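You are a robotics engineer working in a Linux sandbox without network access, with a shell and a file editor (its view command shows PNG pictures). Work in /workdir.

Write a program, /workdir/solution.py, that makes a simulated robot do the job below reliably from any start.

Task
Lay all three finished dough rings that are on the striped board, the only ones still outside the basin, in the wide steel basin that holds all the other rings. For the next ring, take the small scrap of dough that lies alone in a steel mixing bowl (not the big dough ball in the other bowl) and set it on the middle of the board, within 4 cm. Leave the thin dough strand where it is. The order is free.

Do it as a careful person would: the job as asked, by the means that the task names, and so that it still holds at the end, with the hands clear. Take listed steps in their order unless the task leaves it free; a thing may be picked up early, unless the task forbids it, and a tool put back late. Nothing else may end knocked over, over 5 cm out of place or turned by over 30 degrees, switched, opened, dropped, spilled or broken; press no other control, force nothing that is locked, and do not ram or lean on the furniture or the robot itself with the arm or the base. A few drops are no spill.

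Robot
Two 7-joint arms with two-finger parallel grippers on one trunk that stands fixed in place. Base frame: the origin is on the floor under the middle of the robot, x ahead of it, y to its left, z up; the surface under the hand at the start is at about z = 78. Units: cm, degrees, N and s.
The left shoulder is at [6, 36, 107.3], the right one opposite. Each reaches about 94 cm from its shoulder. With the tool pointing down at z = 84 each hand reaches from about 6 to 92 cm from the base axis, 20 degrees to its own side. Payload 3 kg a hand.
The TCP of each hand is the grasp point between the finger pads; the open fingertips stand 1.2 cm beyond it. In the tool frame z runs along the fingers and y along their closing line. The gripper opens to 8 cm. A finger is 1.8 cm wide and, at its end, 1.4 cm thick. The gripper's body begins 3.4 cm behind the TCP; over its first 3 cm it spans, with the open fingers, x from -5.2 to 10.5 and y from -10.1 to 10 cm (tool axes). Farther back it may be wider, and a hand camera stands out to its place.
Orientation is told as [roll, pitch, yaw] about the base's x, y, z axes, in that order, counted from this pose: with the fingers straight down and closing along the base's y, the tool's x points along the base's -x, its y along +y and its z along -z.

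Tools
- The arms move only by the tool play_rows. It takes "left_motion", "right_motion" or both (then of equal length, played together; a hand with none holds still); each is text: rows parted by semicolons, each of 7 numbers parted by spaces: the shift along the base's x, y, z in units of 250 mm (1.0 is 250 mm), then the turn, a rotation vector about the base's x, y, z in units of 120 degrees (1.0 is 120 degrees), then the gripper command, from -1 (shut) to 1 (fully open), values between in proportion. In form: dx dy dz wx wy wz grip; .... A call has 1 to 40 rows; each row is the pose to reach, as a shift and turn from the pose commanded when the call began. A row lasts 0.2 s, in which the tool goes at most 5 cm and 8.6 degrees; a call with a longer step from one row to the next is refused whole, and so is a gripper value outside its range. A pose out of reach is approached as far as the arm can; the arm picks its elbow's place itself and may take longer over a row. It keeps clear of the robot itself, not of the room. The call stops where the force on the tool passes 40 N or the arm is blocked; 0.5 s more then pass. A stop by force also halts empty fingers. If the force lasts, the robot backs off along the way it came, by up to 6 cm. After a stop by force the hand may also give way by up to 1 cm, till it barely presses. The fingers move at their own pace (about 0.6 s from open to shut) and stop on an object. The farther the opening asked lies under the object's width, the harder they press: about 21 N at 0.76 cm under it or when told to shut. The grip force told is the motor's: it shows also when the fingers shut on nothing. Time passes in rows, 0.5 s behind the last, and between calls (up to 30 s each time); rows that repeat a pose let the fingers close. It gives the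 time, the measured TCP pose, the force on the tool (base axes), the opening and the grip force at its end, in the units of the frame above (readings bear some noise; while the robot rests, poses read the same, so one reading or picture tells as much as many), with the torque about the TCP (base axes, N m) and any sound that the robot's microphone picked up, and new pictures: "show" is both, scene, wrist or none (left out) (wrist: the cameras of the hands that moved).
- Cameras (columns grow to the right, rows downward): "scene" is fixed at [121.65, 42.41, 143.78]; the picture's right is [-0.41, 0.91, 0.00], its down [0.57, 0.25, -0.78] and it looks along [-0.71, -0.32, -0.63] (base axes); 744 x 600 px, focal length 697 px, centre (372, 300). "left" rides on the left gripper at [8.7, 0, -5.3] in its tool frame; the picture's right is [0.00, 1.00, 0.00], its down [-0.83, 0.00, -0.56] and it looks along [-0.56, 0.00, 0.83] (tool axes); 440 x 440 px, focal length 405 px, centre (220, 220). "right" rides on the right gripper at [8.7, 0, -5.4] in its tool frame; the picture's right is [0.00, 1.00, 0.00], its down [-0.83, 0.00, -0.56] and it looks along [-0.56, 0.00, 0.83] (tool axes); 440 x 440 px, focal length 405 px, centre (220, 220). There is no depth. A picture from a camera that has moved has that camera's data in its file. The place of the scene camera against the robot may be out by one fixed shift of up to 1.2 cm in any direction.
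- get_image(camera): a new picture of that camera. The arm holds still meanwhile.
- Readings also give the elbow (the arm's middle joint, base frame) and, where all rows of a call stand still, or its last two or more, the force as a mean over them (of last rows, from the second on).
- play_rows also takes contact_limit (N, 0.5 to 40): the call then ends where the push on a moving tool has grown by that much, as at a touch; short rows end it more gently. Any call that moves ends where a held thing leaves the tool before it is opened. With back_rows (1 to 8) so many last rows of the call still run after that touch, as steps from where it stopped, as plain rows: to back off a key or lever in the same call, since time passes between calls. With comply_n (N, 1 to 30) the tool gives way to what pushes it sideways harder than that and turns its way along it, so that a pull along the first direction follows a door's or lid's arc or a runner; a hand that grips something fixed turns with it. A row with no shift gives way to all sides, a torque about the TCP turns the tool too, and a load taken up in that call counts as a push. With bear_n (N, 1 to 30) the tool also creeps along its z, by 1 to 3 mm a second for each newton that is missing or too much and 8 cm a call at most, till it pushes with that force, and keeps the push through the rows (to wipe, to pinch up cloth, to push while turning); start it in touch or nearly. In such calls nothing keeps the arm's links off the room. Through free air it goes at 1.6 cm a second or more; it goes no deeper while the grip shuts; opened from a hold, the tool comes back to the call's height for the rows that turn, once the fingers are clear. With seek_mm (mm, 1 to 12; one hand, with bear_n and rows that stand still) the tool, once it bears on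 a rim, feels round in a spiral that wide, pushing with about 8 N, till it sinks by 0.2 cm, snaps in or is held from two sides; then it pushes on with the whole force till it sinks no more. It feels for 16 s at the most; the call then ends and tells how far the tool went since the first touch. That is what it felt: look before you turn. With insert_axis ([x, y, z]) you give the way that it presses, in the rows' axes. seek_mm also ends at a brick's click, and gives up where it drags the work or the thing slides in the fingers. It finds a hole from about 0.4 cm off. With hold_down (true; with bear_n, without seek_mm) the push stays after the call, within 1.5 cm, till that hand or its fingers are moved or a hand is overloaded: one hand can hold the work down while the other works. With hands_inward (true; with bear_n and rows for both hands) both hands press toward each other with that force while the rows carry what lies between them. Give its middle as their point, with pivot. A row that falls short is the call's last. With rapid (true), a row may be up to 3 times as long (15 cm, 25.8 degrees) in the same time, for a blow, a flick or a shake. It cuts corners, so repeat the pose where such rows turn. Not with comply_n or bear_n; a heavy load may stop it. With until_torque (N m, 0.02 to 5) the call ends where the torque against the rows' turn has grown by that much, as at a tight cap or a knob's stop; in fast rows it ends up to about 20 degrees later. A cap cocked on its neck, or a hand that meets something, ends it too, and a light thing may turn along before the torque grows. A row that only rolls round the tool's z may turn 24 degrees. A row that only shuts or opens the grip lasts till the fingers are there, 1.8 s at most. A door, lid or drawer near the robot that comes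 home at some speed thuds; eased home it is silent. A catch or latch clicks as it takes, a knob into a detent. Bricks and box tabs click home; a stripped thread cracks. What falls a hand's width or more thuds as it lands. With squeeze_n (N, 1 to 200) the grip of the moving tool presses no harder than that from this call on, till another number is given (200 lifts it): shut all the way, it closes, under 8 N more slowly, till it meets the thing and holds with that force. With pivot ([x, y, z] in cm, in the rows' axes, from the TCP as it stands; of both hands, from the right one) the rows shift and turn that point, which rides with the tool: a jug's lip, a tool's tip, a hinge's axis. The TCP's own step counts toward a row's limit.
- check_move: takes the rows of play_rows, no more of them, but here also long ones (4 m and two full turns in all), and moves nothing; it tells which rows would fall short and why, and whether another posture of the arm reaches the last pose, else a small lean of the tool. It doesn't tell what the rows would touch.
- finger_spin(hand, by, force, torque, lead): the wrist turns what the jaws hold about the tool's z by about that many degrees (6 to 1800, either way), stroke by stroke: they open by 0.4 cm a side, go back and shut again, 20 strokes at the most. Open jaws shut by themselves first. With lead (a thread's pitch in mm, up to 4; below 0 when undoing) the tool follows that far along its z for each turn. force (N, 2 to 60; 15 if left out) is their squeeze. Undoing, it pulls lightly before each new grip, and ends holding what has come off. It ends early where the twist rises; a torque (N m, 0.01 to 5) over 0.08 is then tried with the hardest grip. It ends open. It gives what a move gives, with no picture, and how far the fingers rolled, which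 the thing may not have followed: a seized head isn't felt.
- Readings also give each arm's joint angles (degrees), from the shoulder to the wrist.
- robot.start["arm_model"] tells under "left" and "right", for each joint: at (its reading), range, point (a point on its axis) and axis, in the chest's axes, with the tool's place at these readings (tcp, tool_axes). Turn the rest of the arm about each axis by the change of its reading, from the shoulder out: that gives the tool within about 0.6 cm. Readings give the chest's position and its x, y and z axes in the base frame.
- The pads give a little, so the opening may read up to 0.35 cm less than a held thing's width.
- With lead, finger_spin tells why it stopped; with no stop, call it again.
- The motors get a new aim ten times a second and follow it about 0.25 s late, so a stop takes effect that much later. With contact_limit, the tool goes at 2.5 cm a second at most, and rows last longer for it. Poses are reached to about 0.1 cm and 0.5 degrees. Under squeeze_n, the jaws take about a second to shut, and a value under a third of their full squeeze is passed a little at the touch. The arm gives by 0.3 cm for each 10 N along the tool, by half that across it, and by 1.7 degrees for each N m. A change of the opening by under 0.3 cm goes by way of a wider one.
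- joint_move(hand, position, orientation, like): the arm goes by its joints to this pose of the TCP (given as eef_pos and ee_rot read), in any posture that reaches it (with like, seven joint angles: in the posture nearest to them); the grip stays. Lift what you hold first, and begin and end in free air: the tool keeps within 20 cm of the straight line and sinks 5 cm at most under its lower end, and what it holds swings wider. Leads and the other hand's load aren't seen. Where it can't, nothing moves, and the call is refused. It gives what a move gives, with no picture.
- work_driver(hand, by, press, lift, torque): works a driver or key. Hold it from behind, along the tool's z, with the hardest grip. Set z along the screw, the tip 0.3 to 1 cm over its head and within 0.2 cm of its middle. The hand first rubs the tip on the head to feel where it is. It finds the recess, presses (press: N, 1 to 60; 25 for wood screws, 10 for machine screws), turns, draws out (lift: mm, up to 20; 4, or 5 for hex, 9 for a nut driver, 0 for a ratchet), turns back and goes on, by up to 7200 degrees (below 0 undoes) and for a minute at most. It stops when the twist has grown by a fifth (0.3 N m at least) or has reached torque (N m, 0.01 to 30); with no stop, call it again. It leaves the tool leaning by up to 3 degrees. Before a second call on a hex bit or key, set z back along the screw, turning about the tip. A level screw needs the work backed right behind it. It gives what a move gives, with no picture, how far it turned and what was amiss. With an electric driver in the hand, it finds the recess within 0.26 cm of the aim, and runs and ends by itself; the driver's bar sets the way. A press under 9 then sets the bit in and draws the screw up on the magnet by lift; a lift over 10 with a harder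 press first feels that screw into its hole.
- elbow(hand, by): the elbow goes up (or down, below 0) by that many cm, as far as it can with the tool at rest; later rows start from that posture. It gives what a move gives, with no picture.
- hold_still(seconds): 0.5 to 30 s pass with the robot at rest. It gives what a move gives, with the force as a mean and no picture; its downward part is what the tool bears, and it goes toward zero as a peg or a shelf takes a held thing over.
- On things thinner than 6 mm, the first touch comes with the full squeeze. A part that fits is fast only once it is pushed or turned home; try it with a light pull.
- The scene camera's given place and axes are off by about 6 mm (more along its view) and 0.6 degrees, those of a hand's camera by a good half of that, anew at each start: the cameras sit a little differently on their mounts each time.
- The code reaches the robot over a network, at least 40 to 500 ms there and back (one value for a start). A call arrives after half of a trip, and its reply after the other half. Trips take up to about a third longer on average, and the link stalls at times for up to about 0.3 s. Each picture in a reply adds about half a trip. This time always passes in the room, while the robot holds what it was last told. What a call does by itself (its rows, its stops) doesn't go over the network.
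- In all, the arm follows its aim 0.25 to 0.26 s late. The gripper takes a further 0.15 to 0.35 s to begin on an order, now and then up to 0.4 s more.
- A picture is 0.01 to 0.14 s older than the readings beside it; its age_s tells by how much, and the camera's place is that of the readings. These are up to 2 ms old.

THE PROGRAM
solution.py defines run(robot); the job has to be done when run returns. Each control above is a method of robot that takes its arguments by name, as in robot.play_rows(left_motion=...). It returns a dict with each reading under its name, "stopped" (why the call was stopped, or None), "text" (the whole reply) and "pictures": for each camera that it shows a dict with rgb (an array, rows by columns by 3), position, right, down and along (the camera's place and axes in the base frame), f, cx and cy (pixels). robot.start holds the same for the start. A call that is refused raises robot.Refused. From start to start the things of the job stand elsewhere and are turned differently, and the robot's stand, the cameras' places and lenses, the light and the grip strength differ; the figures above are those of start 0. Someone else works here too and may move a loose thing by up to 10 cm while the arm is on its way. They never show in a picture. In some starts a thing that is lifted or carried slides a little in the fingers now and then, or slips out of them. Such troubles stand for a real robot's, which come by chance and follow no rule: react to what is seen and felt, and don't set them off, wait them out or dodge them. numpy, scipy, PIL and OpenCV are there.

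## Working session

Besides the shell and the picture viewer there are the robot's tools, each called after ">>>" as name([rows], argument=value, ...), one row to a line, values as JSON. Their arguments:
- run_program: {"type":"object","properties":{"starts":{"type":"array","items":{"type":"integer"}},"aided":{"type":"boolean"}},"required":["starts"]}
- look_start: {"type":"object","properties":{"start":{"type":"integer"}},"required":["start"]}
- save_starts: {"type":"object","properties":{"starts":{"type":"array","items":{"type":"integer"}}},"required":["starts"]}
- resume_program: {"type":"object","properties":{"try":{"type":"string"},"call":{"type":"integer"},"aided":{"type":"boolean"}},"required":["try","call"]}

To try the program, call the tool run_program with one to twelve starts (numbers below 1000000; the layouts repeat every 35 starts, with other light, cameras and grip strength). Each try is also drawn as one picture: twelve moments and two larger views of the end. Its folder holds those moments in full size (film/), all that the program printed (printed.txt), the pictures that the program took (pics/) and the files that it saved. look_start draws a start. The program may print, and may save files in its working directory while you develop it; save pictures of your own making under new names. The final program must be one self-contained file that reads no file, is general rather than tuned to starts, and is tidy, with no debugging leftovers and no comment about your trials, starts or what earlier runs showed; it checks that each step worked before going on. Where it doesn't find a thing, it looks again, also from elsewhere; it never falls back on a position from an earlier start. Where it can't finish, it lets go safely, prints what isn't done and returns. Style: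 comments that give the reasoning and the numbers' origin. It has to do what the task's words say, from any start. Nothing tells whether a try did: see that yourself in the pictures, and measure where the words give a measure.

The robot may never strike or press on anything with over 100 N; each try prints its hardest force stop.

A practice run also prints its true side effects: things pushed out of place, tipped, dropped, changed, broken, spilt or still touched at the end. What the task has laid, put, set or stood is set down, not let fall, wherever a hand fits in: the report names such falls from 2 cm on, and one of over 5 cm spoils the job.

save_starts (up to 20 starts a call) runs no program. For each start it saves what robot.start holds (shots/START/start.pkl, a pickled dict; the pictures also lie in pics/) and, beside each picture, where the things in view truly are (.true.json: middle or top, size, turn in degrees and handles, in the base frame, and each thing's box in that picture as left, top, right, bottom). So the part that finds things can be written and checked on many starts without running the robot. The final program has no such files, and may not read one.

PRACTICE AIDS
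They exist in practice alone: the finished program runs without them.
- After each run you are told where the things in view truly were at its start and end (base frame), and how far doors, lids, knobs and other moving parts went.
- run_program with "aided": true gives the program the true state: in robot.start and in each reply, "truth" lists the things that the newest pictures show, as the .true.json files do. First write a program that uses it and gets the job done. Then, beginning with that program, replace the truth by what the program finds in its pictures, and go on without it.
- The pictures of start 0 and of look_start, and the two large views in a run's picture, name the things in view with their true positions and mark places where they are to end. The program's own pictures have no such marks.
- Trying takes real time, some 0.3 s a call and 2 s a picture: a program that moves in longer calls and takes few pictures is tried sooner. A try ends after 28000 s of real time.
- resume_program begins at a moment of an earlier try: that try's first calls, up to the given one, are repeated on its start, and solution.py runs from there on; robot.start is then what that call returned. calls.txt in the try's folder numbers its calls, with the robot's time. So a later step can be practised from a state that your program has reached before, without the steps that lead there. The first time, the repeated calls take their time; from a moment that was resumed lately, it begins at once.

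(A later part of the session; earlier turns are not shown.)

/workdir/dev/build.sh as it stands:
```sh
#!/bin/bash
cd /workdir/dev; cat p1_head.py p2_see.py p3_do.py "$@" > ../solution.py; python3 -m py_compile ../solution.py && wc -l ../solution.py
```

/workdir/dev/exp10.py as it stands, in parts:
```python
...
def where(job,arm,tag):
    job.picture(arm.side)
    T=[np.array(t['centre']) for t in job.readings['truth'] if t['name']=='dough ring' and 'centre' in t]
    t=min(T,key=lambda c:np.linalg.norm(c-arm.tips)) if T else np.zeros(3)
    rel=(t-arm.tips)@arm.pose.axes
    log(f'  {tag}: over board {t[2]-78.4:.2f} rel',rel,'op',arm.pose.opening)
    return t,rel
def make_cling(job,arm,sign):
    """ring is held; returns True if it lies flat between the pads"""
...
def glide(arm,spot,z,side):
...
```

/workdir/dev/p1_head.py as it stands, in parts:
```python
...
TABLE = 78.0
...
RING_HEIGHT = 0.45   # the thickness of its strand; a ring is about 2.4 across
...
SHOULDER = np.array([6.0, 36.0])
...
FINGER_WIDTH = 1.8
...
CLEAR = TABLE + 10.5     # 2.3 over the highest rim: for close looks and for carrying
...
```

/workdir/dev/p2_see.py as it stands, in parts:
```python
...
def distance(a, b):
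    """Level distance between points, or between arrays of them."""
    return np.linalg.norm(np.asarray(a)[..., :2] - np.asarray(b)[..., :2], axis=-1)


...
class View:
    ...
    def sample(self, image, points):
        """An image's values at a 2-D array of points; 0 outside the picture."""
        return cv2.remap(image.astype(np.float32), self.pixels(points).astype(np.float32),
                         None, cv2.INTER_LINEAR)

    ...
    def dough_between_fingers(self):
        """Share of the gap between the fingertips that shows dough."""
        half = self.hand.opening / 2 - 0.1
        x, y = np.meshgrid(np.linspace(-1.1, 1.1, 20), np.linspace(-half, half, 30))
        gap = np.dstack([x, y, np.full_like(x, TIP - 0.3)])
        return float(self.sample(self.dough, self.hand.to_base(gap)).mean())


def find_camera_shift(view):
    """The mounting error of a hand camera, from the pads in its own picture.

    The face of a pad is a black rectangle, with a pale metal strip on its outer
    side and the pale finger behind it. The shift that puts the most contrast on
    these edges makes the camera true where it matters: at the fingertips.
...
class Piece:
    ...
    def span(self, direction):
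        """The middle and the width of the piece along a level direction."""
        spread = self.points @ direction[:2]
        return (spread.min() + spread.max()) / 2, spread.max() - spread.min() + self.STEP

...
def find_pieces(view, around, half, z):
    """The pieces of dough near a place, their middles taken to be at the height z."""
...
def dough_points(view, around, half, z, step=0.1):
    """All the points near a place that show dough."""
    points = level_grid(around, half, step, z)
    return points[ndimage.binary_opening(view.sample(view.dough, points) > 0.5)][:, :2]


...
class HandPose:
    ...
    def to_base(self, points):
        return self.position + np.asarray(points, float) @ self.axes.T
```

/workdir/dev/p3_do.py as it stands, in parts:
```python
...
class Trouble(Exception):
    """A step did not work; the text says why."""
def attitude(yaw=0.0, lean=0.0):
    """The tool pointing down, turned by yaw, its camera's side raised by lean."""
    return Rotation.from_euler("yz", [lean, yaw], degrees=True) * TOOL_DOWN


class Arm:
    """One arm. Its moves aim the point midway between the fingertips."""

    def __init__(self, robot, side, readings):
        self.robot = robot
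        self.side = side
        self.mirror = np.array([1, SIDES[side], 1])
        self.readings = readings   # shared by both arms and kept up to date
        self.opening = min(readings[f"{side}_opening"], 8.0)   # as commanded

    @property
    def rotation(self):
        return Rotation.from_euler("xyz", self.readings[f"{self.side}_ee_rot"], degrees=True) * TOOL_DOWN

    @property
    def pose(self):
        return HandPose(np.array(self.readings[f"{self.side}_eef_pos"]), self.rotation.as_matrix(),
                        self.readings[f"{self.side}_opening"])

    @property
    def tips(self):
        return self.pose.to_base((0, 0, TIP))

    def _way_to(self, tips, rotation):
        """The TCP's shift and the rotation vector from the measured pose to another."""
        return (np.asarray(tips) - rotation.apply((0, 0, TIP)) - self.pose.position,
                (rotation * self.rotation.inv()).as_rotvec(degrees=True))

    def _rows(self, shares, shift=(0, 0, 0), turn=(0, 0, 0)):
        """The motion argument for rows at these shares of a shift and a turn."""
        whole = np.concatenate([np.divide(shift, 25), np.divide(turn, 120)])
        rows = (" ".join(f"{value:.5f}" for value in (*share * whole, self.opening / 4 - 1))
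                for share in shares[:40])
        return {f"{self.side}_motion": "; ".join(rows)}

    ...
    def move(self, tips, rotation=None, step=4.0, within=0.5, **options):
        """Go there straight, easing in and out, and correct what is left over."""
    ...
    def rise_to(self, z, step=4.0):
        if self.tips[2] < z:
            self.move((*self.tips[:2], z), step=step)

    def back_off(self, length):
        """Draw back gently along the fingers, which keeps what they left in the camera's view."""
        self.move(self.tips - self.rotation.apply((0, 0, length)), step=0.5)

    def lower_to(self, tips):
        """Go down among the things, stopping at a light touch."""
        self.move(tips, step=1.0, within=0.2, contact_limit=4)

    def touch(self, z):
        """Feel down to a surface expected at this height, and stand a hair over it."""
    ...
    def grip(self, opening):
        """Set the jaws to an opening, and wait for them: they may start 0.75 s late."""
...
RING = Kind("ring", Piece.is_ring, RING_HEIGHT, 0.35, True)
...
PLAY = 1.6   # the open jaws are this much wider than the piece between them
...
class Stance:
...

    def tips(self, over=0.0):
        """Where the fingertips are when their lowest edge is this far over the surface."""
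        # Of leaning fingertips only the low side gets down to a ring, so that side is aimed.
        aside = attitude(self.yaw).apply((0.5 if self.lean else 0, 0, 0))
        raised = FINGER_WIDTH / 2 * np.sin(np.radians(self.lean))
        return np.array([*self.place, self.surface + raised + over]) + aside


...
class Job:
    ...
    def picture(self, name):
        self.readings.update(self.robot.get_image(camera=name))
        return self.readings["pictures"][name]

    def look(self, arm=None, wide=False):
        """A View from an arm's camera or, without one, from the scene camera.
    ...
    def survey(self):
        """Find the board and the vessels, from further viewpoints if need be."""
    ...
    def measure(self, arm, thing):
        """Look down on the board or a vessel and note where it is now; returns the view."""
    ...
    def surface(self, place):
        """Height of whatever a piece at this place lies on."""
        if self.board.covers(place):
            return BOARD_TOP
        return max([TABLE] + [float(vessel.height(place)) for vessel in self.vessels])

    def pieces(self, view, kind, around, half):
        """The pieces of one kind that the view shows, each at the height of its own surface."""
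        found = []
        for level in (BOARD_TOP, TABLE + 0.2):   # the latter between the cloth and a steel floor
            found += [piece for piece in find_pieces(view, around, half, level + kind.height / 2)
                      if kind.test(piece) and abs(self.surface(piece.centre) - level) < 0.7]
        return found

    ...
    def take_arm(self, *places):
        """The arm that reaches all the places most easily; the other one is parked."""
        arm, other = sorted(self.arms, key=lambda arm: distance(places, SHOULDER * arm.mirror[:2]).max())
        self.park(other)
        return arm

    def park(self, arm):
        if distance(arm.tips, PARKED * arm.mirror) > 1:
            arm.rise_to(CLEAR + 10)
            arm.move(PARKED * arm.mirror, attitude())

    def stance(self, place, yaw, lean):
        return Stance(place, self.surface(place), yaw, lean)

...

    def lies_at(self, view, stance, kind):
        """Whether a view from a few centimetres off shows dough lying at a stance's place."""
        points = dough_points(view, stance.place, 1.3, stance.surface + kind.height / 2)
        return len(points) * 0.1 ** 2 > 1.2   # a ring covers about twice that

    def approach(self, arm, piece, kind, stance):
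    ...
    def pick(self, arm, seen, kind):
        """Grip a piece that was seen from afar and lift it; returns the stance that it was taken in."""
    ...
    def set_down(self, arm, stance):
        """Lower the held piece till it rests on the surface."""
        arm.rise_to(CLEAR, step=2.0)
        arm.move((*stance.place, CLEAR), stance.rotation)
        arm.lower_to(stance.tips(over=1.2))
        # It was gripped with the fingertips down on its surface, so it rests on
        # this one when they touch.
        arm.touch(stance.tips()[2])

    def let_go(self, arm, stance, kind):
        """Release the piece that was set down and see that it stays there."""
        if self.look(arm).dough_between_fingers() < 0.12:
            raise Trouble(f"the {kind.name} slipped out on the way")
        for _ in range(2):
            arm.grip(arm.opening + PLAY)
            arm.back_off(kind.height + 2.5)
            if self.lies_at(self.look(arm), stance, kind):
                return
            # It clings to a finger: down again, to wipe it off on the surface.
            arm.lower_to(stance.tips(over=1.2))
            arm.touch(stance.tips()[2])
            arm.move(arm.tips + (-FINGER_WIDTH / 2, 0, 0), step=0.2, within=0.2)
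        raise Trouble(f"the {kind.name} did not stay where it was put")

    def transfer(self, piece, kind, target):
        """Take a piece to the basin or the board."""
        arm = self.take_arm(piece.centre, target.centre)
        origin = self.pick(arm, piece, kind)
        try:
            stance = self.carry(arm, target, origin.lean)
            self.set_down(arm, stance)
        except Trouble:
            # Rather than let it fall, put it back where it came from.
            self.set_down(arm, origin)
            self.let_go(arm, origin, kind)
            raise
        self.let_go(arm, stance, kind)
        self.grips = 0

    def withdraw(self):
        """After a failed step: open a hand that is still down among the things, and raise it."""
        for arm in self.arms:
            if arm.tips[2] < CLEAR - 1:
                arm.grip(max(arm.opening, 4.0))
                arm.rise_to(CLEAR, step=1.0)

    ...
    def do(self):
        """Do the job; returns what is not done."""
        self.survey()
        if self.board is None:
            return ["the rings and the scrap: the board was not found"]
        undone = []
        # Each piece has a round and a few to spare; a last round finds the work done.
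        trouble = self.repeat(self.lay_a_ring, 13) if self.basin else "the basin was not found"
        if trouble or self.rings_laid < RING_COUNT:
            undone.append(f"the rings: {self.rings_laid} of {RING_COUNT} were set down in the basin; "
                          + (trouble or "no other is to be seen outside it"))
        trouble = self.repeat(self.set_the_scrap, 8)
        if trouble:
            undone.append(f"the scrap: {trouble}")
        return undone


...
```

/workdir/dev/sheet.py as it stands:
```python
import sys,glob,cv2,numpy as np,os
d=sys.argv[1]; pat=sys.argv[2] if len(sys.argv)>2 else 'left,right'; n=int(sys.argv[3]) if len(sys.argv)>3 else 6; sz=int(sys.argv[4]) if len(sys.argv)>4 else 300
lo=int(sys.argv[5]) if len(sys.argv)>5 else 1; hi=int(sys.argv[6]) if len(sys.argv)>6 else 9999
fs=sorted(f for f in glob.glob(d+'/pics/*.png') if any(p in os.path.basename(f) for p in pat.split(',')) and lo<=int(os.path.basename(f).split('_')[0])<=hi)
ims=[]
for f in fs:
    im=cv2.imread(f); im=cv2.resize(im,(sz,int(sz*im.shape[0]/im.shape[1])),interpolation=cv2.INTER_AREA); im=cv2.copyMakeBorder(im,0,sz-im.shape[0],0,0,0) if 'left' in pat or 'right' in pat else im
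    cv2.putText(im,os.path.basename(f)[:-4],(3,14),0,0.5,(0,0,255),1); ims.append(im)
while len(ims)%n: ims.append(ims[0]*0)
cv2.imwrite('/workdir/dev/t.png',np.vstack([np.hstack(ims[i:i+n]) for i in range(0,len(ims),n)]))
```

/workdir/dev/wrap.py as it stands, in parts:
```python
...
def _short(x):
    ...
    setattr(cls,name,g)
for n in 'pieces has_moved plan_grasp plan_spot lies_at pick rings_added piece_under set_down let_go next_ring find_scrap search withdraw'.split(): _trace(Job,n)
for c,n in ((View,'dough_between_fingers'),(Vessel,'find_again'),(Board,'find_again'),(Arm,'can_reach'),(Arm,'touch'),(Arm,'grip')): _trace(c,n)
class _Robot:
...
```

```bash
cd /workdir; grep -n -B7 -A2 "passed its limit" runs/010_start15/log.txt | cut -c1-175; for r in 005_start1 007_start3 009_start11 010_start15 011_start15; do echo "-- $r"; awk '/def touch/,/def grip/' runs/$r/solution.py | grep -v '^\s*#' | tail -7 | cut -c1-130; done 2>/dev/null | head -50; grep -l "passed its limit" runs/0[01]*/log.txt runs/020*/log.txt
```

```text
262-160 image scene
263-  find_again [] -> Board([44.46 13.33] 90 f0.80)
264-  has_moved [Board([43.62 13.  ] 90 f0.80)] -> False
265-161 image left
266-  plan_spot [ left Board([43.62 13.  ] 90 f0.80) scrap 0] -> [43.62 13.  ]
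267-162 l t 254.4 rows 12 at [43.65, 12.94, 82.09] [-0.1, 0.0, 0.1] F [-1.2, -0.1, -0.2] op 2.41 0.5 
268-163 l t 257.0 rows 16 at [43.59, 13.03, 80.81] [0.0, 0.0, 0.2] F [-1.3, 1.5, -0.1] op 2.35 0.1 STOP stopped in row 10 (left hand): the force on the tool changed by as much
269:164 l t 257.7 rows 1 at [43.63, 13.07, 80.84] [0.0, 0.1, 0.3] F [0.5, 0.0, 0.3] op 2.63 0.0 STOP stopped in row 1 (left hand): the force on the tool passed its limit at 40
270-  touch [79.60] -> None
271-165 image left
-- 005_start1
-- 007_start3
-- 009_start11
            self._play(self._rows([1], (0, 0, 0.06)))
            if self.tips[2] > contact + 0.03:
                break
        if abs(contact - z) > 0.9:
            raise Trouble("the fingertips did not find the surface at its height")

    def grip(self, opening):
-- 010_start15
            self._play(self._rows([1], (0, 0, 0.04)))
            if self.tips[2] > contact + 0.03:
                break
        if abs(contact - z) > 0.9:
            raise Trouble("the fingertips did not find the surface at its height")

    def grip(self, opening):
-- 011_start15
            self._play(self._rows([1], (0, 0, 0.04)))
            if self.tips[2] > contact + 0.03:
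                break
        if abs(contact - z) > 0.9:
            raise Trouble("the fingertips did not find the surface at its height")

    def grip(self, opening):
runs/010_start15/log.txt
```

```bash
cd /workdir/dev; cat > exp11.py <<'E'

np.set_printoptions(precision=2,suppress=True,linewidth=200)
def log(*a):
    with open('log.txt','a') as f: print(*a,file=f)
def true_ring(job,near):
    T=[np.array(t['centre']) for t in job.readings['truth'] if t['name']=='dough ring' and 'centre' in t]
    return min(T,key=lambda c:np.linalg.norm(c-near))
def run(robot):
    job=Job(robot); job.survey(); R=job.readings; F=78.4
    arm=job.take_arm(job.board.centre,job.basin.centre); job.measure(arm,job.basin)
    def piece():
        P=[p for p in find_pieces(job.look(arm),arm.tips,4,F+.22) if distance(p.centre,arm.tips)<2]
        return max(P,key=lambda p:p.area)
    k=0
    for _ in range(5):
        rings=job.pieces(job.measure(arm,job.board),RING,job.board.centre,24)
        if not rings: break
        try:
            job.grips=0; job.pick(arm,rings[0],RING)
            c=job.basin.centre+((-1,0),(-7,5),(-7,-5))[k]; k+=1
            st=job.stance(c,0,0); job.set_down(arm,st); job.let_go(arm,st,RING); arm.grip(4.0); c=piece().centre
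            for i in range(6):
                mode='NF'[(i//2+k)%2] if i<4 else 'NF'[(i+k)%2]; yaw=(90,0)[i%2]
                arm.move((*c,F+1.5),attitude(yaw),within=.3); arm.move((*c,F+.6),step=.5,within=.15)
                arm.touch(F); zc=ZC[0]; cl=attitude(yaw).apply((0,1,0))
                m,w=piece().span(cl)
                t=arm.tips+cl*(m-arm.tips@cl)
                if mode=='F': t[2]=zc+.17
                arm.move(t,step=.2,within=.1 if mode=='N' else .05)
                arm.grip(min(w,2.6)-.35); z1=arm.tips[2]-zc
                arm.move(arm.tips+(0,0,1.2),step=.5); up=true_ring(job,arm.tips)[2] if job.picture(arm.side) else 0
                if mode=='N': arm.touch(F)
                else: arm.move((*arm.tips[:2],zc+.06),step=.15,within=.1)
                z2=arm.tips[2]-zc; y0=arm.tips@cl
                arm.grip(4.0)
                p=piece(); tr=true_ring(job,arm.tips); c=p.centre
                log(mode,f'w {w:.2f} z1 {z1:.2f} up {up-F:.2f} z2 {z2:.2f} drag {p.span(cl)[0]-y0:.2f} h {tr[2]-F:.2f} w2 {p.span(cl)[1]:.2f}')
                if tr[2]-F>.8: log('FLIP'); return
            arm.rise_to(CLEAR)
        except Exception as e: log('ERR',repr(e)); job.withdraw()
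ZC=[0]
_p=Arm._play
def _play(self,rows,**o):
    s=_p(self,rows,**o)
    if o.get('contact_limit')==2 and 'as much' in s: ZC[0]=self.tips[2]
    if 'passed its limit' in s: log('FORCE')
    return s
Arm._play=_play
E
./build.sh exp11.py
```

```text
1027 ../solution.py
```

>>> run_program(starts=[2,30,34,5,6], aided=true)

```text
start 2: the program ran to its end; ended at 444 s after 310 calls; force stops 0; side effects: basin was pushed out of place; picture: runs/030_start2/film.png
truly, at the start (base frame, cm): dough scrap middle [71.2, 18.1, 79.2]; striped board top [44.0, 13.0, 79.6], turned 90.0 degrees; dough ring middle [42.0, 4.0, 79.8]; basin top [68.7, -22.5, 78.4], turned 90.0 degrees; dough ring middle [49.0, 7.0, 79.8]; dough ring middle [38.0, 9.0, 79.8]; steel mixing bowl middle [71.0, 18.0, 82.1], turned 90.0 degrees; steel mixing bowl middle [56.0, 42.5, 82.1], turned 90.0 degrees; hanging ring middle [44.3, -3.5, 78.5], turned to -0.4 degrees (shut -1.0, open 100.0); wide steel basin middle [68.7, -22.5, 82.0], turned 90.0 degrees; dough ball middle [56.5, 42.0, 80.5]; striped board middle [44.0, 12.7, 78.8], turned 90.0 degrees; dough ring middle [67.7, -8.6, 78.6]; dough ring middle [68.8, -10.9, 78.6]; dough ring middle [66.7, -31.4, 78.6]; dough strand middle [38.9, 22.0, 79.8]
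truly, at the end (base frame, cm): dough scrap middle [71.2, 18.1, 79.2]; striped board top [44.0, 13.0, 79.6], turned 90.0 degrees; dough ring middle [57.1, -13.8, 78.6]; basin top [63.1, -19.6, 78.4], turned 89.0 degrees; dough ring middle [61.5, -26.3, 78.8]; dough ring middle [62.6, -19.9, 78.6]; dough strand middle [38.9, 22.0, 79.8]; striped board middle [44.0, 12.7, 78.8], turned 90.0 degrees; hanging ring middle [44.3, -3.5, 78.5], turned to -0.4 degrees (shut -1.0, open 100.0)
truly, parts that move: hanging ring turns from -1 (shut) to 100 (open) degrees: -0.4 at the start, -0.4 to -0.2 on the way, -0.4 at the end

start 30: the program ran to its end; ended at 346 s after 204 calls; force stops 0; side effects: none; picture: runs/030_start30/film.png
truly, at the start (base frame, cm): dough scrap middle [71.2, 23.1, 79.2]; striped board top [44.0, 18.0, 79.6], turned 90.0 degrees; dough ring middle [42.0, 9.0, 79.8]; basin top [68.7, -17.5, 78.4], turned 90.0 degrees; dough ring middle [49.0, 12.0, 79.8]; dough ring middle [38.0, 14.0, 79.8]; wide steel basin middle [68.7, -17.5, 82.0], turned 90.0 degrees; steel mixing bowl middle [56.0, 47.5, 82.1], turned 90.0 degrees; dough ring middle [66.7, -26.4, 78.6]; dough ring middle [66.1, -28.8, 78.6]; dough ball middle [56.5, 47.0, 80.5]; hanging ring middle [44.3, 1.5, 78.5], turned to -0.4 degrees (shut -1.0, open 100.0); dough ring middle [66.6, -31.3, 78.6]; dough ring middle [69.4, -26.8, 78.6]; dough ring middle [68.6, -29.2, 78.6]; dough strand middle [38.9, 27.0, 79.8]
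truly, at the end (base frame, cm): dough scrap middle [71.2, 23.1, 79.2]; striped board top [44.0, 18.0, 79.6], turned 90.0 degrees; dough ring middle [61.5, -12.5, 78.6]; basin top [68.8, -17.8, 78.4], turned 90.0 degrees; dough ring middle [61.8, -22.5, 78.6]; dough ring middle [67.2, -17.9, 78.7]; dough strand middle [38.9, 27.0, 79.8]; striped board middle [44.0, 17.7, 78.8], turned 90.0 degrees; hanging ring middle [44.3, 1.5, 78.5], turned to -0.4 degrees (shut -1.0, open 100.0)
truly, parts that move: hanging ring turns from -1 (shut) to 100 (open) degrees: -0.4 at the start, -0.4 to -0.2 on the way, -0.4 at the end

start 34: the program ran to its end; ended at 293 s after 193 calls; force stops 0; side effects: none; picture: runs/030_start34/film.png
truly, at the start (base frame, cm): dough scrap middle [71.2, 23.1, 79.2]; striped board top [44.0, 18.0, 79.6], turned 90.0 degrees; dough ring middle [42.0, 9.0, 79.8]; basin top [68.7, -17.5, 78.4], turned 90.0 degrees; dough ring middle [49.0, 12.0, 79.8]; dough ring middle [38.0, 14.0, 79.8]; steel mixing bowl middle [71.0, 23.0, 82.1], turned 90.0 degrees; steel mixing bowl middle [56.0, 47.5, 82.1], turned 90.0 degrees; wide steel basin middle [68.7, -17.5, 82.0], turned 90.0 degrees; dough ball middle [56.5, 47.0, 80.5]; striped board middle [44.0, 17.7, 78.8], turned 90.0 degrees; dough ring middle [66.7, -26.4, 78.6]; dough ring middle [66.1, -28.8, 78.6]; dough ring middle [69.4, -26.8, 78.6]; dough ring middle [66.6, -31.3, 78.6]; dough ring middle [68.6, -29.2, 78.6]
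truly, at the end (base frame, cm): dough scrap middle [71.2, 23.1, 79.2]; striped board top [44.0, 18.0, 79.6], turned 90.0 degrees; dough ring middle [61.4, -13.3, 78.6]; basin top [68.7, -17.5, 78.4], turned 90.0 degrees; dough ring middle [61.6, -21.3, 78.6]; dough ring middle [67.6, -17.9, 78.6]; dough strand middle [38.9, 27.0, 79.8]; striped board middle [44.0, 17.7, 78.8], turned 90.0 degrees; hanging ring middle [44.3, 1.5, 78.5], turned to -0.4 degrees (shut -1.0, open 100.0)
truly, parts that move: hanging ring turns from -1 (shut) to 100 (open) degrees: -0.4 at the start, -0.4 to -0.2 on the way, -0.4 at the end

start 5: the program ran to its end; ended at 468 s after 290 calls; force stops 0; side effects: none; picture: runs/030_start5/film.png
truly, at the start (base frame, cm): dough scrap middle [71.2, 28.1, 79.2]; striped board top [44.0, 23.0, 79.6], turned 90.0 degrees; dough ring middle [42.0, 14.0, 79.8]; basin top [68.7, -12.5, 78.4], turned 90.0 degrees; dough ring middle [49.0, 17.0, 79.8]; dough ring middle [38.0, 19.0, 79.8]; dough strand middle [38.9, 32.0, 79.8]; striped board middle [44.0, 22.7, 78.8], turned 90.0 degrees; wide steel basin middle [68.7, -12.5, 82.0], turned 90.0 degrees; steel mixing bowl middle [56.0, 52.5, 82.1], turned 90.0 degrees; dough ring middle [66.7, -21.4, 78.6]; dough ring middle [66.1, -23.8, 78.6]; dough ball middle [56.5, 52.0, 80.5]; dough ring middle [66.6, -26.3, 78.6]; dough ring middle [69.4, -21.8, 78.6]; dough ring middle [68.6, -24.2, 78.6]
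truly, at the end (base frame, cm): dough scrap middle [71.2, 28.1, 79.2]; striped board top [44.0, 23.0, 79.6], turned 90.0 degrees; dough ring middle [62.0, -8.0, 78.6]; basin top [67.0, -11.5, 78.4], turned 88.0 degrees; dough ring middle [49.1, 17.1, 79.8]; dough ring middle [66.2, -11.7, 78.6]; striped board middle [44.0, 22.7, 78.8], turned 90.0 degrees; hanging ring middle [44.3, 6.5, 78.5], turned to -0.4 degrees (shut -1.0, open 100.0); dough strand middle [38.9, 32.0, 79.8]; dough ring middle [66.5, 2.5, 78.6]; steel mixing bowl middle [71.0, 28.0, 82.1], turned 90.0 degrees; dough ring middle [68.9, 2.0, 78.6]; dough ring middle [67.5, 0.1, 78.6]; dough ring middle [71.4, 2.0, 78.6]; dough ring middle [70.4, 0.0, 78.6]; dough ring middle [73.7, 1.0, 78.6]
truly, parts that move: hanging ring turns from -1 (shut) to 100 (open) degrees: -0.4 at the start, -0.4 to -0.2 on the way, -0.4 at the end

start 6: the program ran to its end; ended at 289 s after 193 calls; force stops 0; side effects: none; picture: runs/030_start6/film.png
truly, at the start (base frame, cm): dough scrap middle [71.2, 18.1, 79.2]; striped board top [44.0, 13.0, 79.6], turned 90.0 degrees; dough ring middle [42.0, 4.0, 79.8]; basin top [68.7, -22.5, 78.4], turned 90.0 degrees; dough ring middle [49.0, 7.0, 79.8]; dough ring middle [38.0, 9.0, 79.8]; steel mixing bowl middle [71.0, 18.0, 82.1], turned 90.0 degrees; wide steel basin middle [68.7, -22.5, 82.0], turned 90.0 degrees; dough ring middle [66.7, -31.4, 78.6]; dough ring middle [66.1, -33.8, 78.6]; dough ring middle [69.4, -31.8, 78.6]; dough ring middle [68.6, -34.2, 78.6]; dough ring middle [66.6, -36.3, 78.6]; dough ring middle [71.8, -30.7, 78.6]; dough ring middle [71.0, -33.8, 78.6]; dough ring middle [69.5, -36.4, 78.6]
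truly, at the end (base frame, cm): dough scrap middle [71.2, 18.1, 79.2]; striped board top [44.0, 13.0, 79.6], turned 90.0 degrees; dough ring middle [61.6, -17.5, 78.6]; basin top [68.7, -22.5, 78.4], turned 90.0 degrees; dough ring middle [61.7, -27.6, 78.6]; dough ring middle [67.3, -22.6, 78.9]; dough strand middle [38.9, 22.0, 79.8]; striped board middle [44.0, 12.7, 78.8], turned 90.0 degrees; hanging ring middle [44.3, -3.5, 78.5], turned to -0.4 degrees (shut -1.0, open 100.0)
truly, parts that move: hanging ring turns from -1 (shut) to 100 (open) degrees: -0.4 at the start, -0.4 to -0.2 on the way, -0.4 at the end
```

```bash
cd /workdir; cat > dev/st11.py <<'E'
import sys,glob,numpy as np
D={}
for f in sorted(glob.glob(f'/workdir/runs/{sys.argv[1]}_*/log.txt')):
    for l in open(f):
        w=l.split()
        if w[0] in 'NFGH': D.setdefault(w[0],[]).append([float(x) for x in w[2::2]])
        else: print(f[-20:-8],l.strip())
np.set_printoptions(precision=2,suppress=True,linewidth=200)
for m,a in D.items():
    a=np.array(a); ok=a[:,2]>.9
    print(m,len(a),'lifted',ok.sum(),'z1',a[:,1].mean().round(2),a[:,1].std().round(2),'z2',a[:,3].mean().round(2),a[:,3].std().round(2),a[:,3].min())
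    print(' |drag|',np.sort(np.abs(a[ok,4]))[::-1][:24]); print(' h',np.sort(a[ok,5])[::-1][:8], 'not lifted z1,w-w2',[(r[1],round(r[0]-r[6],2)) for r in a[~ok].tolist()])
E
python3 dev/st11.py 030
```

```text
s/030_start2 ERR Trouble('the right hand met something on its way')
/030_start30 ERR Trouble('the fingertips did not find the surface at its height')
/030_start30 ERR Trouble('the fingertips did not find the surface at its height')
/030_start34 ERR Trouble('the fingertips did not find the surface at its height')
/030_start34 ERR Trouble('the fingertips did not find the surface at its height')
s/030_start5 ERR Trouble('the ring did not come up with the hand')
s/030_start5 ERR Trouble('the ring did not come up with the hand')
s/030_start5 ERR ValueError('max() iterable argument is empty')
s/030_start5 ERR Trouble('the ring did not come up with the hand')
s/030_start6 ERR Trouble('the fingertips did not find the surface at its height')
s/030_start6 ERR Trouble('the fingertips did not find the surface at its height')
F 19 lifted 15 z1 0.15 0.04 z2 0.07 0.07 -0.04
 |drag| [0.3  0.18 0.15 0.12 0.09 0.07 0.06 0.06 0.05 0.05 0.04 0.03 0.03 0.02 0.02]
 h [0.5 0.3 0.3 0.2 0.2 0.2 0.2 0.2] not lifted z1,w-w2 [(0.16, -0.05), (0.1, -0.2), (0.16, -0.1), (0.15, -0.05)]
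N 20 lifted 16 z1 0.1 0.05 z2 0.16 0.16 0.06
 |drag| [0.3  0.13 0.1  0.1  0.08 0.07 0.05 0.05 0.03 0.03 0.02 0.02 0.02 0.01 0.   0.  ]
 h [0.5 0.5 0.3 0.3 0.3 0.2 0.2 0.2] not lifted z1,w-w2 [(-0.06, 0.05), (0.12, 0.0), (0.09, 0.1), (0.07, 0.9)]
```

```bash
cd /workdir/dev; python3 - <<'E'
s=open('exp10.py').read()
head=s[:s.index('def run(robot):')]
body='''
def strip(job,arm,side,up):
    out=np.array([-1.,0,0]); rot=attitude(90*side)      # tool y * side points outwards
    assert rot.apply((0,side,0))@out>.9
    arm.rise_to(CLEAR); arm.grip(7)
    edge=np.array([*job.basin.centre,0])+out*job.basin.radius
    p=edge+out*(1.6-3.5)
    arm.move(p+(0,0,CLEAR),rot); arm.lower_to(p+(0,0,job.basin.rim-3.8))
    s=arm._play(arm._rows(np.arange(1,21)/20,-out*2.6),contact_limit=1.5)
    log('   rim at',round(float((arm.tips-edge)@out+3.5),2),'F',job.readings['right_contact_force'],s[:20])
    where(job,arm,'at rim')
    arm.move(arm.tips+out*.08,step=.1,within=.05)
    s=arm._play(arm._rows(np.arange(1,15)/14,(0,0,up)),contact_limit=4); log('   ',s[:20],round(arm.tips[2]-job.basin.rim,2))
    t,rel=where(job,arm,'pushed')
    arm.move(arm.tips+out*1.5,step=.4); arm.rise_to(CLEAR+1,step=1)
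    return where(job,arm,'raised')
def run(robot):
    job=Job(robot); job.survey(); R=job.readings
    arm=job.take_arm(job.board.centre,job.basin.centre); job.measure(arm,job.basin)
    k=0; z=78.52
    for _ in range(5):
        rings=job.pieces(job.measure(arm,job.board),RING,job.board.centre,24)
        if not rings or k==3: break
        try:
            log('ring',k)
            spot=job.basin.centre+(-3,(0,4,-4)[k])
            job.grips=0; job.pick(arm,rings[0],RING); k+=1
            if not make_cling(job,arm,1):
                arm.move(arm.tips,attitude()); continue
            t,rel=strip(job,arm,int(np.sign(LAST[0][1])),2.2)
            if np.linalg.norm(rel)>7: continue
            arm.move((*spot,CLEAR+1),attitude()); arm.grip(3.7)
            glide(arm,spot,z+.2,0)
            t,rel=where(job,arm,'glide')
            if t[2]-78.4>1.6: break
        except Trouble as e: log('ERR',repr(e)); job.withdraw()
    arm.rise_to(CLEAR)
LAST=[0]; _w=where
def where(*a):
    t,rel=_w(*a); LAST[0]=rel; return t,rel
'''
open('exp12.py','w').write(head+body)
E
./build.sh exp12.py
```

```text
1051 ../solution.py
```

>>> run_program(starts=[4], aided=true)

```text
start 4: the program crashed; ended at 140 s after 82 calls; force stops 0; side effects: ring on the floor; basin was pushed out of place; ring was pushed out of place; ring was pushed out of place; ring was pushed out of place; ring was pushed out of place; picture: runs/031_start4/film.png
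truly, at the start (base frame, cm): dough scrap middle [71.2, 33.1, 79.2]; striped board top [44.0, 28.0, 79.6], turned 90.0 degrees; dough ring middle [42.0, 19.0, 79.8]; basin top [68.7, -7.5, 78.4], turned 90.0 degrees; dough ring middle [49.0, 22.0, 79.8]; dough ring middle [38.0, 24.0, 79.8]; dough strand middle [38.9, 37.0, 79.8]; striped board middle [44.0, 27.7, 78.8], turned 90.0 degrees; steel mixing bowl middle [71.0, 33.0, 82.1], turned 90.0 degrees; steel mixing bowl middle [56.0, 57.5, 82.1], turned 90.0 degrees; dough ball middle [56.5, 57.0, 80.5]; hanging ring middle [44.3, 11.5, 78.5], turned to -0.4 degrees (shut -1.0, open 100.0); wide steel basin middle [68.7, -7.5, 82.0], turned 90.0 degrees; dough ring middle [66.7, -16.4, 78.6]; dough ring middle [66.1, -18.8, 78.6]; dough ring middle [67.7, 6.4, 78.6]
truly, at the end (base frame, cm): dough scrap middle [71.2, 33.5, 79.2]; striped board top [44.0, 28.0, 79.6], turned 90.0 degrees; dough ring middle [42.0, 19.0, 79.8]; basin top [34.2, 24.0, 80.1], turned 91.0 degrees; dough ring middle [48.0, 22.4, 80.4]; dough ring middle [29.2, 45.6, 78.2]; wide steel basin middle [34.0, 24.0, 83.6], turned 91.0 degrees; dough ring middle [28.8, 18.9, 80.2]; dough ring middle [25.8, 17.6, 80.1]; dough ring middle [27.6, 16.9, 80.1]; dough ring middle [26.6, 15.5, 80.1]; dough ring middle [22.5, 15.5, 80.4]; dough ring middle [27.7, 19.2, 79.8]; dough ring middle [27.9, 21.7, 79.8]; dough ring middle [22.7, 24.2, 80.0]; dough ring middle [31.0, 23.0, 80.0]
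truly, parts that move: hanging ring turns from -1 (shut) to 100 (open) degrees: -0.4 at the start, -0.4 to -0.2 on the way, -0.4 at the end
Traceback (most recent call last):
  File "solution.py", line 1033, in run
    rings=job.pieces(job.measure(arm,job.board),RING,job.board.centre,24)
                     ~~~~~~~~~~~^^^^^^^^^^^^^^^
  File "solution.py", line 644, in measure
    raise Trouble("the board or a vessel is no longer to be seen")
<run_path>.Trouble: the board or a vessel is no longer to be seen
```

```bash
cd /workdir; cat runs/031_start*/log.txt | tr '\n' '|' | sed 's/|ring/\nring/g; s/  */ /g; s/over board/h/g'; python3 dev/sheet.py runs/031_start4 right 6 230 40 400
```

```text
ring 0|ERR Trouble('the ring did not come up with the hand')
ring 0| tipped: h 26.00 rel [ 0.04 -1.38 -1.02] op 3.33| rim at -1.04 F [0.9, -0.5, 0.4] | at rim: h 0.30 rel [-3.96 6.94 3.51] op 7.0| -1.75| pushed: h 0.80 rel [-3.93 6.98 4.97] op 6.99| raised: h 4.50 rel [-3.9 5.72 6.56] op 6.99|
```

View /workdir/dev/t.png

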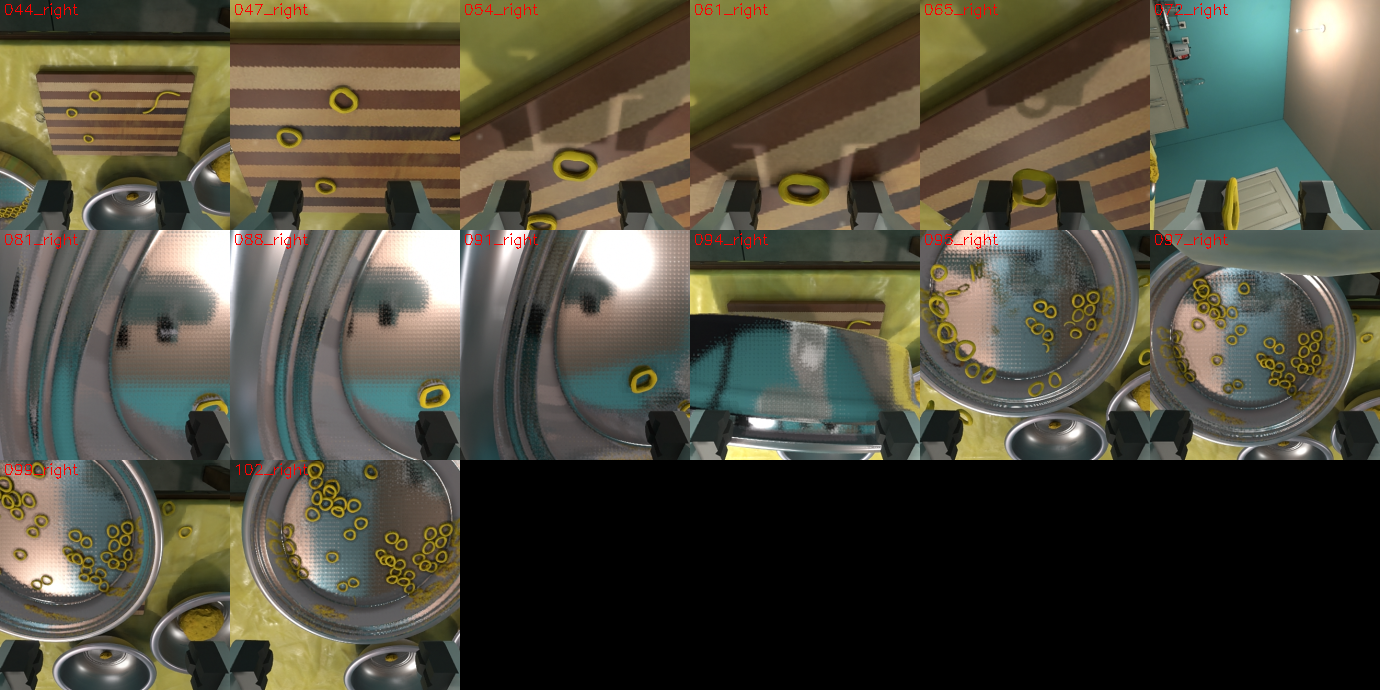

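```bash
cd /workdir/dev; cp p2_see.py p2_see_v2.txt; cp p3_do.py p3_do_v2.txt; python3 - <<'E'
s=open('p2_see.py').read()
s=s.replace('''        return float(self.sample(self.dough, self.hand.to_base(gap)).mean())
''','''        return float(self.sample(self.dough, self.hand.to_base(gap)).mean())

    def dough_on_a_pad(self):
        """Whether dough hides the gripping face of one of the open fingers."""
        x, z = np.meshgrid(np.linspace(-0.6, 0.6, 10), np.linspace(-0.3, 0.8, 10))
        faces = [np.dstack([x, np.full_like(x, side * self.hand.opening / 2), z]) for side in (-1, 1)]
        return max(self.sample(self.dough, self.hand.to_base(face)).mean() for face in faces) > 0.5
''')
open('p2_see.py','w').write(s)

s=open('p3_do.py').read()
s=s.replace('''        self.opening = min(readings[f"{side}_opening"], 8.0)   # as commanded
''','''        self.opening = min(readings[f"{side}_opening"], 8.0)   # as commanded
        self.fouled = False        # dough is stuck to one of its pads
''')
s=s.replace('''        """The arm that reaches all the places most easily; the other one is parked."""
        arm, other = sorted(self.arms, key=lambda arm: distance(places, SHOULDER * arm.mirror[:2]).max())
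        self.park(other)
''','''        """The clean arm that reaches all the places most easily; the other one is parked."""
        arm, other = sorted(self.arms,
                            key=lambda arm: (arm.fouled, distance(places, SHOULDER * arm.mirror[:2]).max()))
        self.park(other)
''')
s=s.replace('''    def lies_at(self, view, stance, kind):
        """Whether a view from a few centimetres off shows dough lying at a stance's place."""
        points = dough_points(view, stance.place, 1.3, stance.surface + kind.height / 2)
        return len(points) * 0.1 ** 2 > 1.2   # a ring covers about twice that
''','''    def lies_at(self, view, stance, kind, within=1.3):
        """Whether a view from a few centimetres off shows dough lying at a stance's place."""
        points = dough_points(view, stance.place, within, stance.surface + kind.height / 2)
        return len(points) * 0.1 ** 2 > 1.2   # a ring covers about twice that

    def stands_at(self, view, stance):
        """Whether a ring that was let go at a stance's place stands on its edge there."""
        # Its middle is then at least 0.7 higher, which the slanting view shows as that much farther off.
        return any(distance(piece.centre, stance.place) < 2 and (piece.centre - stance.place) @ stance.ahead[:2] > 0.5
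                   for piece in find_pieces(view, stance.place, 4, stance.surface + RING_HEIGHT / 2))
''')
s=s.replace('''    def tips(self, over=0.0):
        """Where the fingertips are when their lowest edge is this far over the surface."""
        # Of leaning fingertips only the low side gets down to a ring, so that side is aimed.
        aside = attitude(self.yaw).apply((0.5 if self.lean else 0, 0, 0))
        raised = FINGER_WIDTH / 2 * np.sin(np.radians(self.lean))
        return np.array([*self.place, self.surface + raised + over]) + aside
''','''    @property
    def ahead(self):
        """The level direction away from the hand's camera."""
        return attitude(self.yaw).apply((-1, 0, 0))

    def tips(self, over=0.0):
        """Where the fingertips are when their lowest edge is this far over the surface."""
        # Of leaning fingertips only the low side gets down to a ring, so that side is aimed.
        behind = 0.5 if self.lean else 0
        raised = FINGER_WIDTH / 2 * np.sin(np.radians(self.lean))
        return np.array([*self.place, self.surface + raised + over]) - behind * self.ahead
''')
old=s[s.index("        # It was gripped with the fingertips down on its surface"):s.index("    def transfer(")]
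new='''        # It was gripped with the fingertips down on its surface, so it rests on
        # this one when they touch.
        arm.touch(stance.tips()[2])
        stance.surface += arm.tips[2] - stance.tips()[2]

    def stroke(self, arm, stance, start, end):
        """Pass the fingertips across a stance's place, from one height over it to another; returns a view."""
        arm.move(stance.tips(over=3.0) - 2.5 * stance.ahead, step=1.0)
        arm.lower_to(stance.tips(over=start) - 2.5 * stance.ahead)
        arm.move(stance.tips(over=end) + 2.0 * stance.ahead, step=0.4, contact_limit=4)
        # From this far off, what still hangs from a finger is seen well beyond the place.
        arm.back_off(4.0)
        return self.look(arm)

    def let_go(self, arm, stance, kind):
        """Release the piece that was set down and see that it lies there."""
        if self.look(arm).dough_between_fingers() < 0.12:
            raise Trouble(f"the {kind.name} slipped out on the way")
        arm.grip(arm.opening + PLAY)
        arm.back_off(kind.height + 2.5)
        view = self.look(arm)
        laid = self.lies_at(view, stance, kind)
        if laid and kind is RING and self.stands_at(view, stance):
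            # Dough is tacky: a ring is tipped over by its top, which gives it little to cling to.
            arm.grip(1.0)
            laid = self.lies_at(self.stroke(arm, stance, 1.2, 1.2), stance, kind, within=2.2)
        if not laid:
            # One that hangs from a fingertip is laid out behind it by a sinking stroke.
            arm.grip(max(arm.opening, 4.0))
            view = self.stroke(arm, stance, 2.6, kind.height + 0.1)
            if not self.lies_at(view, stance, kind, within=2.2):
                # One that lies flat on a pad would not come off without being crushed.
                arm.fouled = view.dough_on_a_pad()
                raise Trouble(f"the {kind.name} did not stay where it was put")

'''
s=s.replace(old,new)
s=s.replace('''            undone.append(f"the scrap: {trouble}")
        return undone
''','''            undone.append(f"the scrap: {trouble}")
        return undone + [f"freeing the {arm.side} hand: dough is stuck to a finger" for arm in self.arms if arm.fouled]
''')
open('p3_do.py','w').write(s)

s=open('wrap.py').read()
s=s.replace("rings_added piece_under","rings_added stands_at stroke piece_under").replace("((View,'dough_between_fingers'),","((View,'dough_between_fingers'),(View,'dough_on_a_pad'),")
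open('wrap.py','w').write(s)
E
cat > inj2.py <<'E'

# ---- injection: tilt rings in the jaws, or tip one flat onto a pad
_pg,_carry,_st,_tr=Job.plan_grasp,Job.carry,Job.stands_at,Job.set_down
COUNT=[0]
def plan_grasp(self,arm,view,piece,kind):
    st=_pg(self,arm,view,piece,kind)
    if kind is RING and MODE(self)=='tilt': st.lean=40
    return st
def carry(self,arm,target,lean):
    if target is self.basin:
        lean=0; COUNT[0]+=1
        if MODE(self)=='cling' and COUNT[0]==1:
            p=np.array([*self.basin.centre+(-8,0),TABLE+28]); o=arm.opening
            arm.rise_to(CLEAR); arm.move(p,attitude()); arm.move(p,Rotation.from_euler('x',112,degrees=True)*attitude())
            arm.grip(o+1.2); arm.move(p,attitude()); arm.grip(o)
    return _carry(self,arm,target,lean)
def stands_at(self,view,stance):
    log('  AFTER',[(round(float((p.centre-stance.place)@stance.ahead[:2]),2),_short(p)) for p in find_pieces(view,stance.place,4,stance.surface+.22) if distance(p.centre,stance.place)<2])
    return _st(self,view,stance)
def MODE(job): return 'cling' if job.board.centre[1]>20 else 'tilt'
Job.plan_grasp,Job.carry,Job.stands_at=plan_grasp,carry,stands_at
E
./build.sh wrap.py inj2.py; awk 'length>120' p3_do.py p2_see.py
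```

```text
1081 ../solution.py
```

>>> run_program(starts=[2,34,30,5], aided=true)

```text
start 2: the program ran to its end; ended at 327 s after 205 calls; force stops 0; side effects: none; picture: runs/032_start2/film.png
truly, at the start (base frame, cm): dough scrap middle [71.2, 18.1, 79.2]; striped board top [44.0, 13.0, 79.6], turned 90.0 degrees; dough ring middle [42.0, 4.0, 79.8]; basin top [68.7, -22.5, 78.4], turned 90.0 degrees; dough ring middle [49.0, 7.0, 79.8]; dough ring middle [38.0, 9.0, 79.8]; steel mixing bowl middle [71.0, 18.0, 82.1], turned 90.0 degrees; steel mixing bowl middle [56.0, 42.5, 82.1], turned 90.0 degrees; hanging ring middle [44.3, -3.5, 78.5], turned to -0.4 degrees (shut -1.0, open 100.0); wide steel basin middle [68.7, -22.5, 82.0], turned 90.0 degrees; dough ball middle [56.5, 42.0, 80.5]; striped board middle [44.0, 12.7, 78.8], turned 90.0 degrees; dough ring middle [67.7, -8.6, 78.6]; dough ring middle [68.8, -10.9, 78.6]; dough ring middle [66.7, -31.4, 78.6]; dough strand middle [38.9, 22.0, 79.8]
truly, at the end (base frame, cm): dough scrap middle [43.6, 12.8, 80.5]; striped board top [44.0, 13.0, 79.6], turned 90.0 degrees; dough ring middle [66.6, -22.6, 78.6]; basin top [68.7, -22.5, 78.4], turned 90.0 degrees; dough ring middle [69.5, -22.7, 79.0]; dough ring middle [69.3, -17.5, 78.6]; wide steel basin middle [52.5, -59.8, 82.0], turned 90.0 degrees
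truly, parts that move: hanging ring turns from -1 (shut) to 100 (open) degrees: -0.4 at the start, -0.4 to -0.4 on the way, -0.4 at the end
Done: three rings laid in the basin, and the scrap set on the middle of the board.

start 34: the program ran to its end; ended at 351 s after 224 calls; force stops 0; side effects: none; picture: runs/032_start34/film.png
truly, at the start (base frame, cm): dough scrap middle [71.2, 23.1, 79.2]; striped board top [44.0, 18.0, 79.6], turned 90.0 degrees; dough ring middle [42.0, 9.0, 79.8]; basin top [68.7, -17.5, 78.4], turned 90.0 degrees; dough ring middle [49.0, 12.0, 79.8]; dough ring middle [38.0, 14.0, 79.8]; steel mixing bowl middle [71.0, 23.0, 82.1], turned 90.0 degrees; steel mixing bowl middle [56.0, 47.5, 82.1], turned 90.0 degrees; wide steel basin middle [68.7, -17.5, 82.0], turned 90.0 degrees; dough ball middle [56.5, 47.0, 80.5]; striped board middle [44.0, 17.7, 78.8], turned 90.0 degrees; dough ring middle [66.7, -26.4, 78.6]; dough ring middle [66.1, -28.8, 78.6]; dough ring middle [69.4, -26.8, 78.6]; dough ring middle [66.6, -31.3, 78.6]; dough ring middle [68.6, -29.2, 78.6]
truly, at the end (base frame, cm): dough scrap middle [43.6, 17.7, 80.4]; striped board top [44.0, 18.0, 79.6], turned 90.0 degrees; dough ring middle [66.5, -17.7, 79.2]; basin top [68.7, -17.5, 78.4], turned 90.0 degrees; dough ring middle [69.2, -17.5, 78.6]; dough ring middle [73.9, -17.4, 78.6]
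truly, parts that move: hanging ring turns from -1 (shut) to 100 (open) degrees: -0.4 at the start, -0.4 to -0.2 on the way, -0.4 at the end
Done: three rings laid in the basin, and the scrap set on the middle of the board.

start 30: the program ran to its end; ended at 532 s after 283 calls; force stops 0; side effects: ring is still touched; picture: runs/032_start30/film.png
truly, at the start (base frame, cm): dough scrap middle [71.2, 23.1, 79.2]; striped board top [44.0, 18.0, 79.6], turned 90.0 degrees; dough ring middle [42.0, 9.0, 79.8]; basin top [68.7, -17.5, 78.4], turned 90.0 degrees; dough ring middle [49.0, 12.0, 79.8]; dough ring middle [38.0, 14.0, 79.8]; wide steel basin middle [68.7, -17.5, 82.0], turned 90.0 degrees; steel mixing bowl middle [56.0, 47.5, 82.1], turned 90.0 degrees; dough ring middle [66.7, -26.4, 78.6]; dough ring middle [66.1, -28.8, 78.6]; dough ball middle [56.5, 47.0, 80.5]; hanging ring middle [44.3, 1.5, 78.5], turned to -0.4 degrees (shut -1.0, open 100.0); dough ring middle [66.6, -31.3, 78.6]; dough ring middle [69.4, -26.8, 78.6]; dough ring middle [68.6, -29.2, 78.6]; dough strand middle [38.9, 27.0, 79.8]
truly, at the end (base frame, cm): dough scrap middle [43.6, 17.9, 80.4]; striped board top [44.0, 18.0, 79.6], turned 90.0 degrees; dough ring middle [29.1, -61.1, 118.2]; basin top [68.7, -17.5, 78.4], turned 90.0 degrees; dough ring middle [69.5, -17.5, 78.7]; dough ring middle [66.2, -17.5, 78.6]
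truly, parts that move: hanging ring turns from -1 (shut) to 100 (open) degrees: -0.4 at the start, -0.4 to -0.2 on the way, -0.4 at the end
Not done: the rings: 2 of 3 were set down in the basin; no other is to be seen outside it

start 5: the program ran to its end; ended at 359 s after 187 calls; force stops 0; side effects: ring is still touched; picture: runs/032_start5/film.png
truly, at the start (base frame, cm): dough scrap middle [71.2, 28.1, 79.2]; striped board top [44.0, 23.0, 79.6], turned 90.0 degrees; dough ring middle [42.0, 14.0, 79.8]; basin top [68.7, -12.5, 78.4], turned 90.0 degrees; dough ring middle [49.0, 17.0, 79.8]; dough ring middle [38.0, 19.0, 79.8]; dough strand middle [38.9, 32.0, 79.8]; striped board middle [44.0, 22.7, 78.8], turned 90.0 degrees; wide steel basin middle [68.7, -12.5, 82.0], turned 90.0 degrees; steel mixing bowl middle [56.0, 52.5, 82.1], turned 90.0 degrees; dough ring middle [66.7, -21.4, 78.6]; dough ring middle [66.1, -23.8, 78.6]; dough ball middle [56.5, 52.0, 80.5]; dough ring middle [66.6, -26.3, 78.6]; dough ring middle [69.4, -21.8, 78.6]; dough ring middle [68.6, -24.2, 78.6]
truly, at the end (base frame, cm): dough scrap middle [43.6, 22.6, 80.4]; striped board top [44.0, 23.0, 79.6], turned 90.0 degrees; dough ring middle [65.2, -12.8, 78.6]; basin top [68.7, -12.5, 78.4], turned 90.0 degrees; dough ring middle [28.0, -62.5, 119.4]; dough ring middle [68.8, -12.8, 78.6]
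truly, parts that move: hanging ring turns from -1 (shut) to 100 (open) degrees: -0.4 at the start, -0.4 to -0.2 on the way, -0.4 at the end
Not done: the rings: 2 of 3 were set down in the basin; no other is to be seen outside it
```

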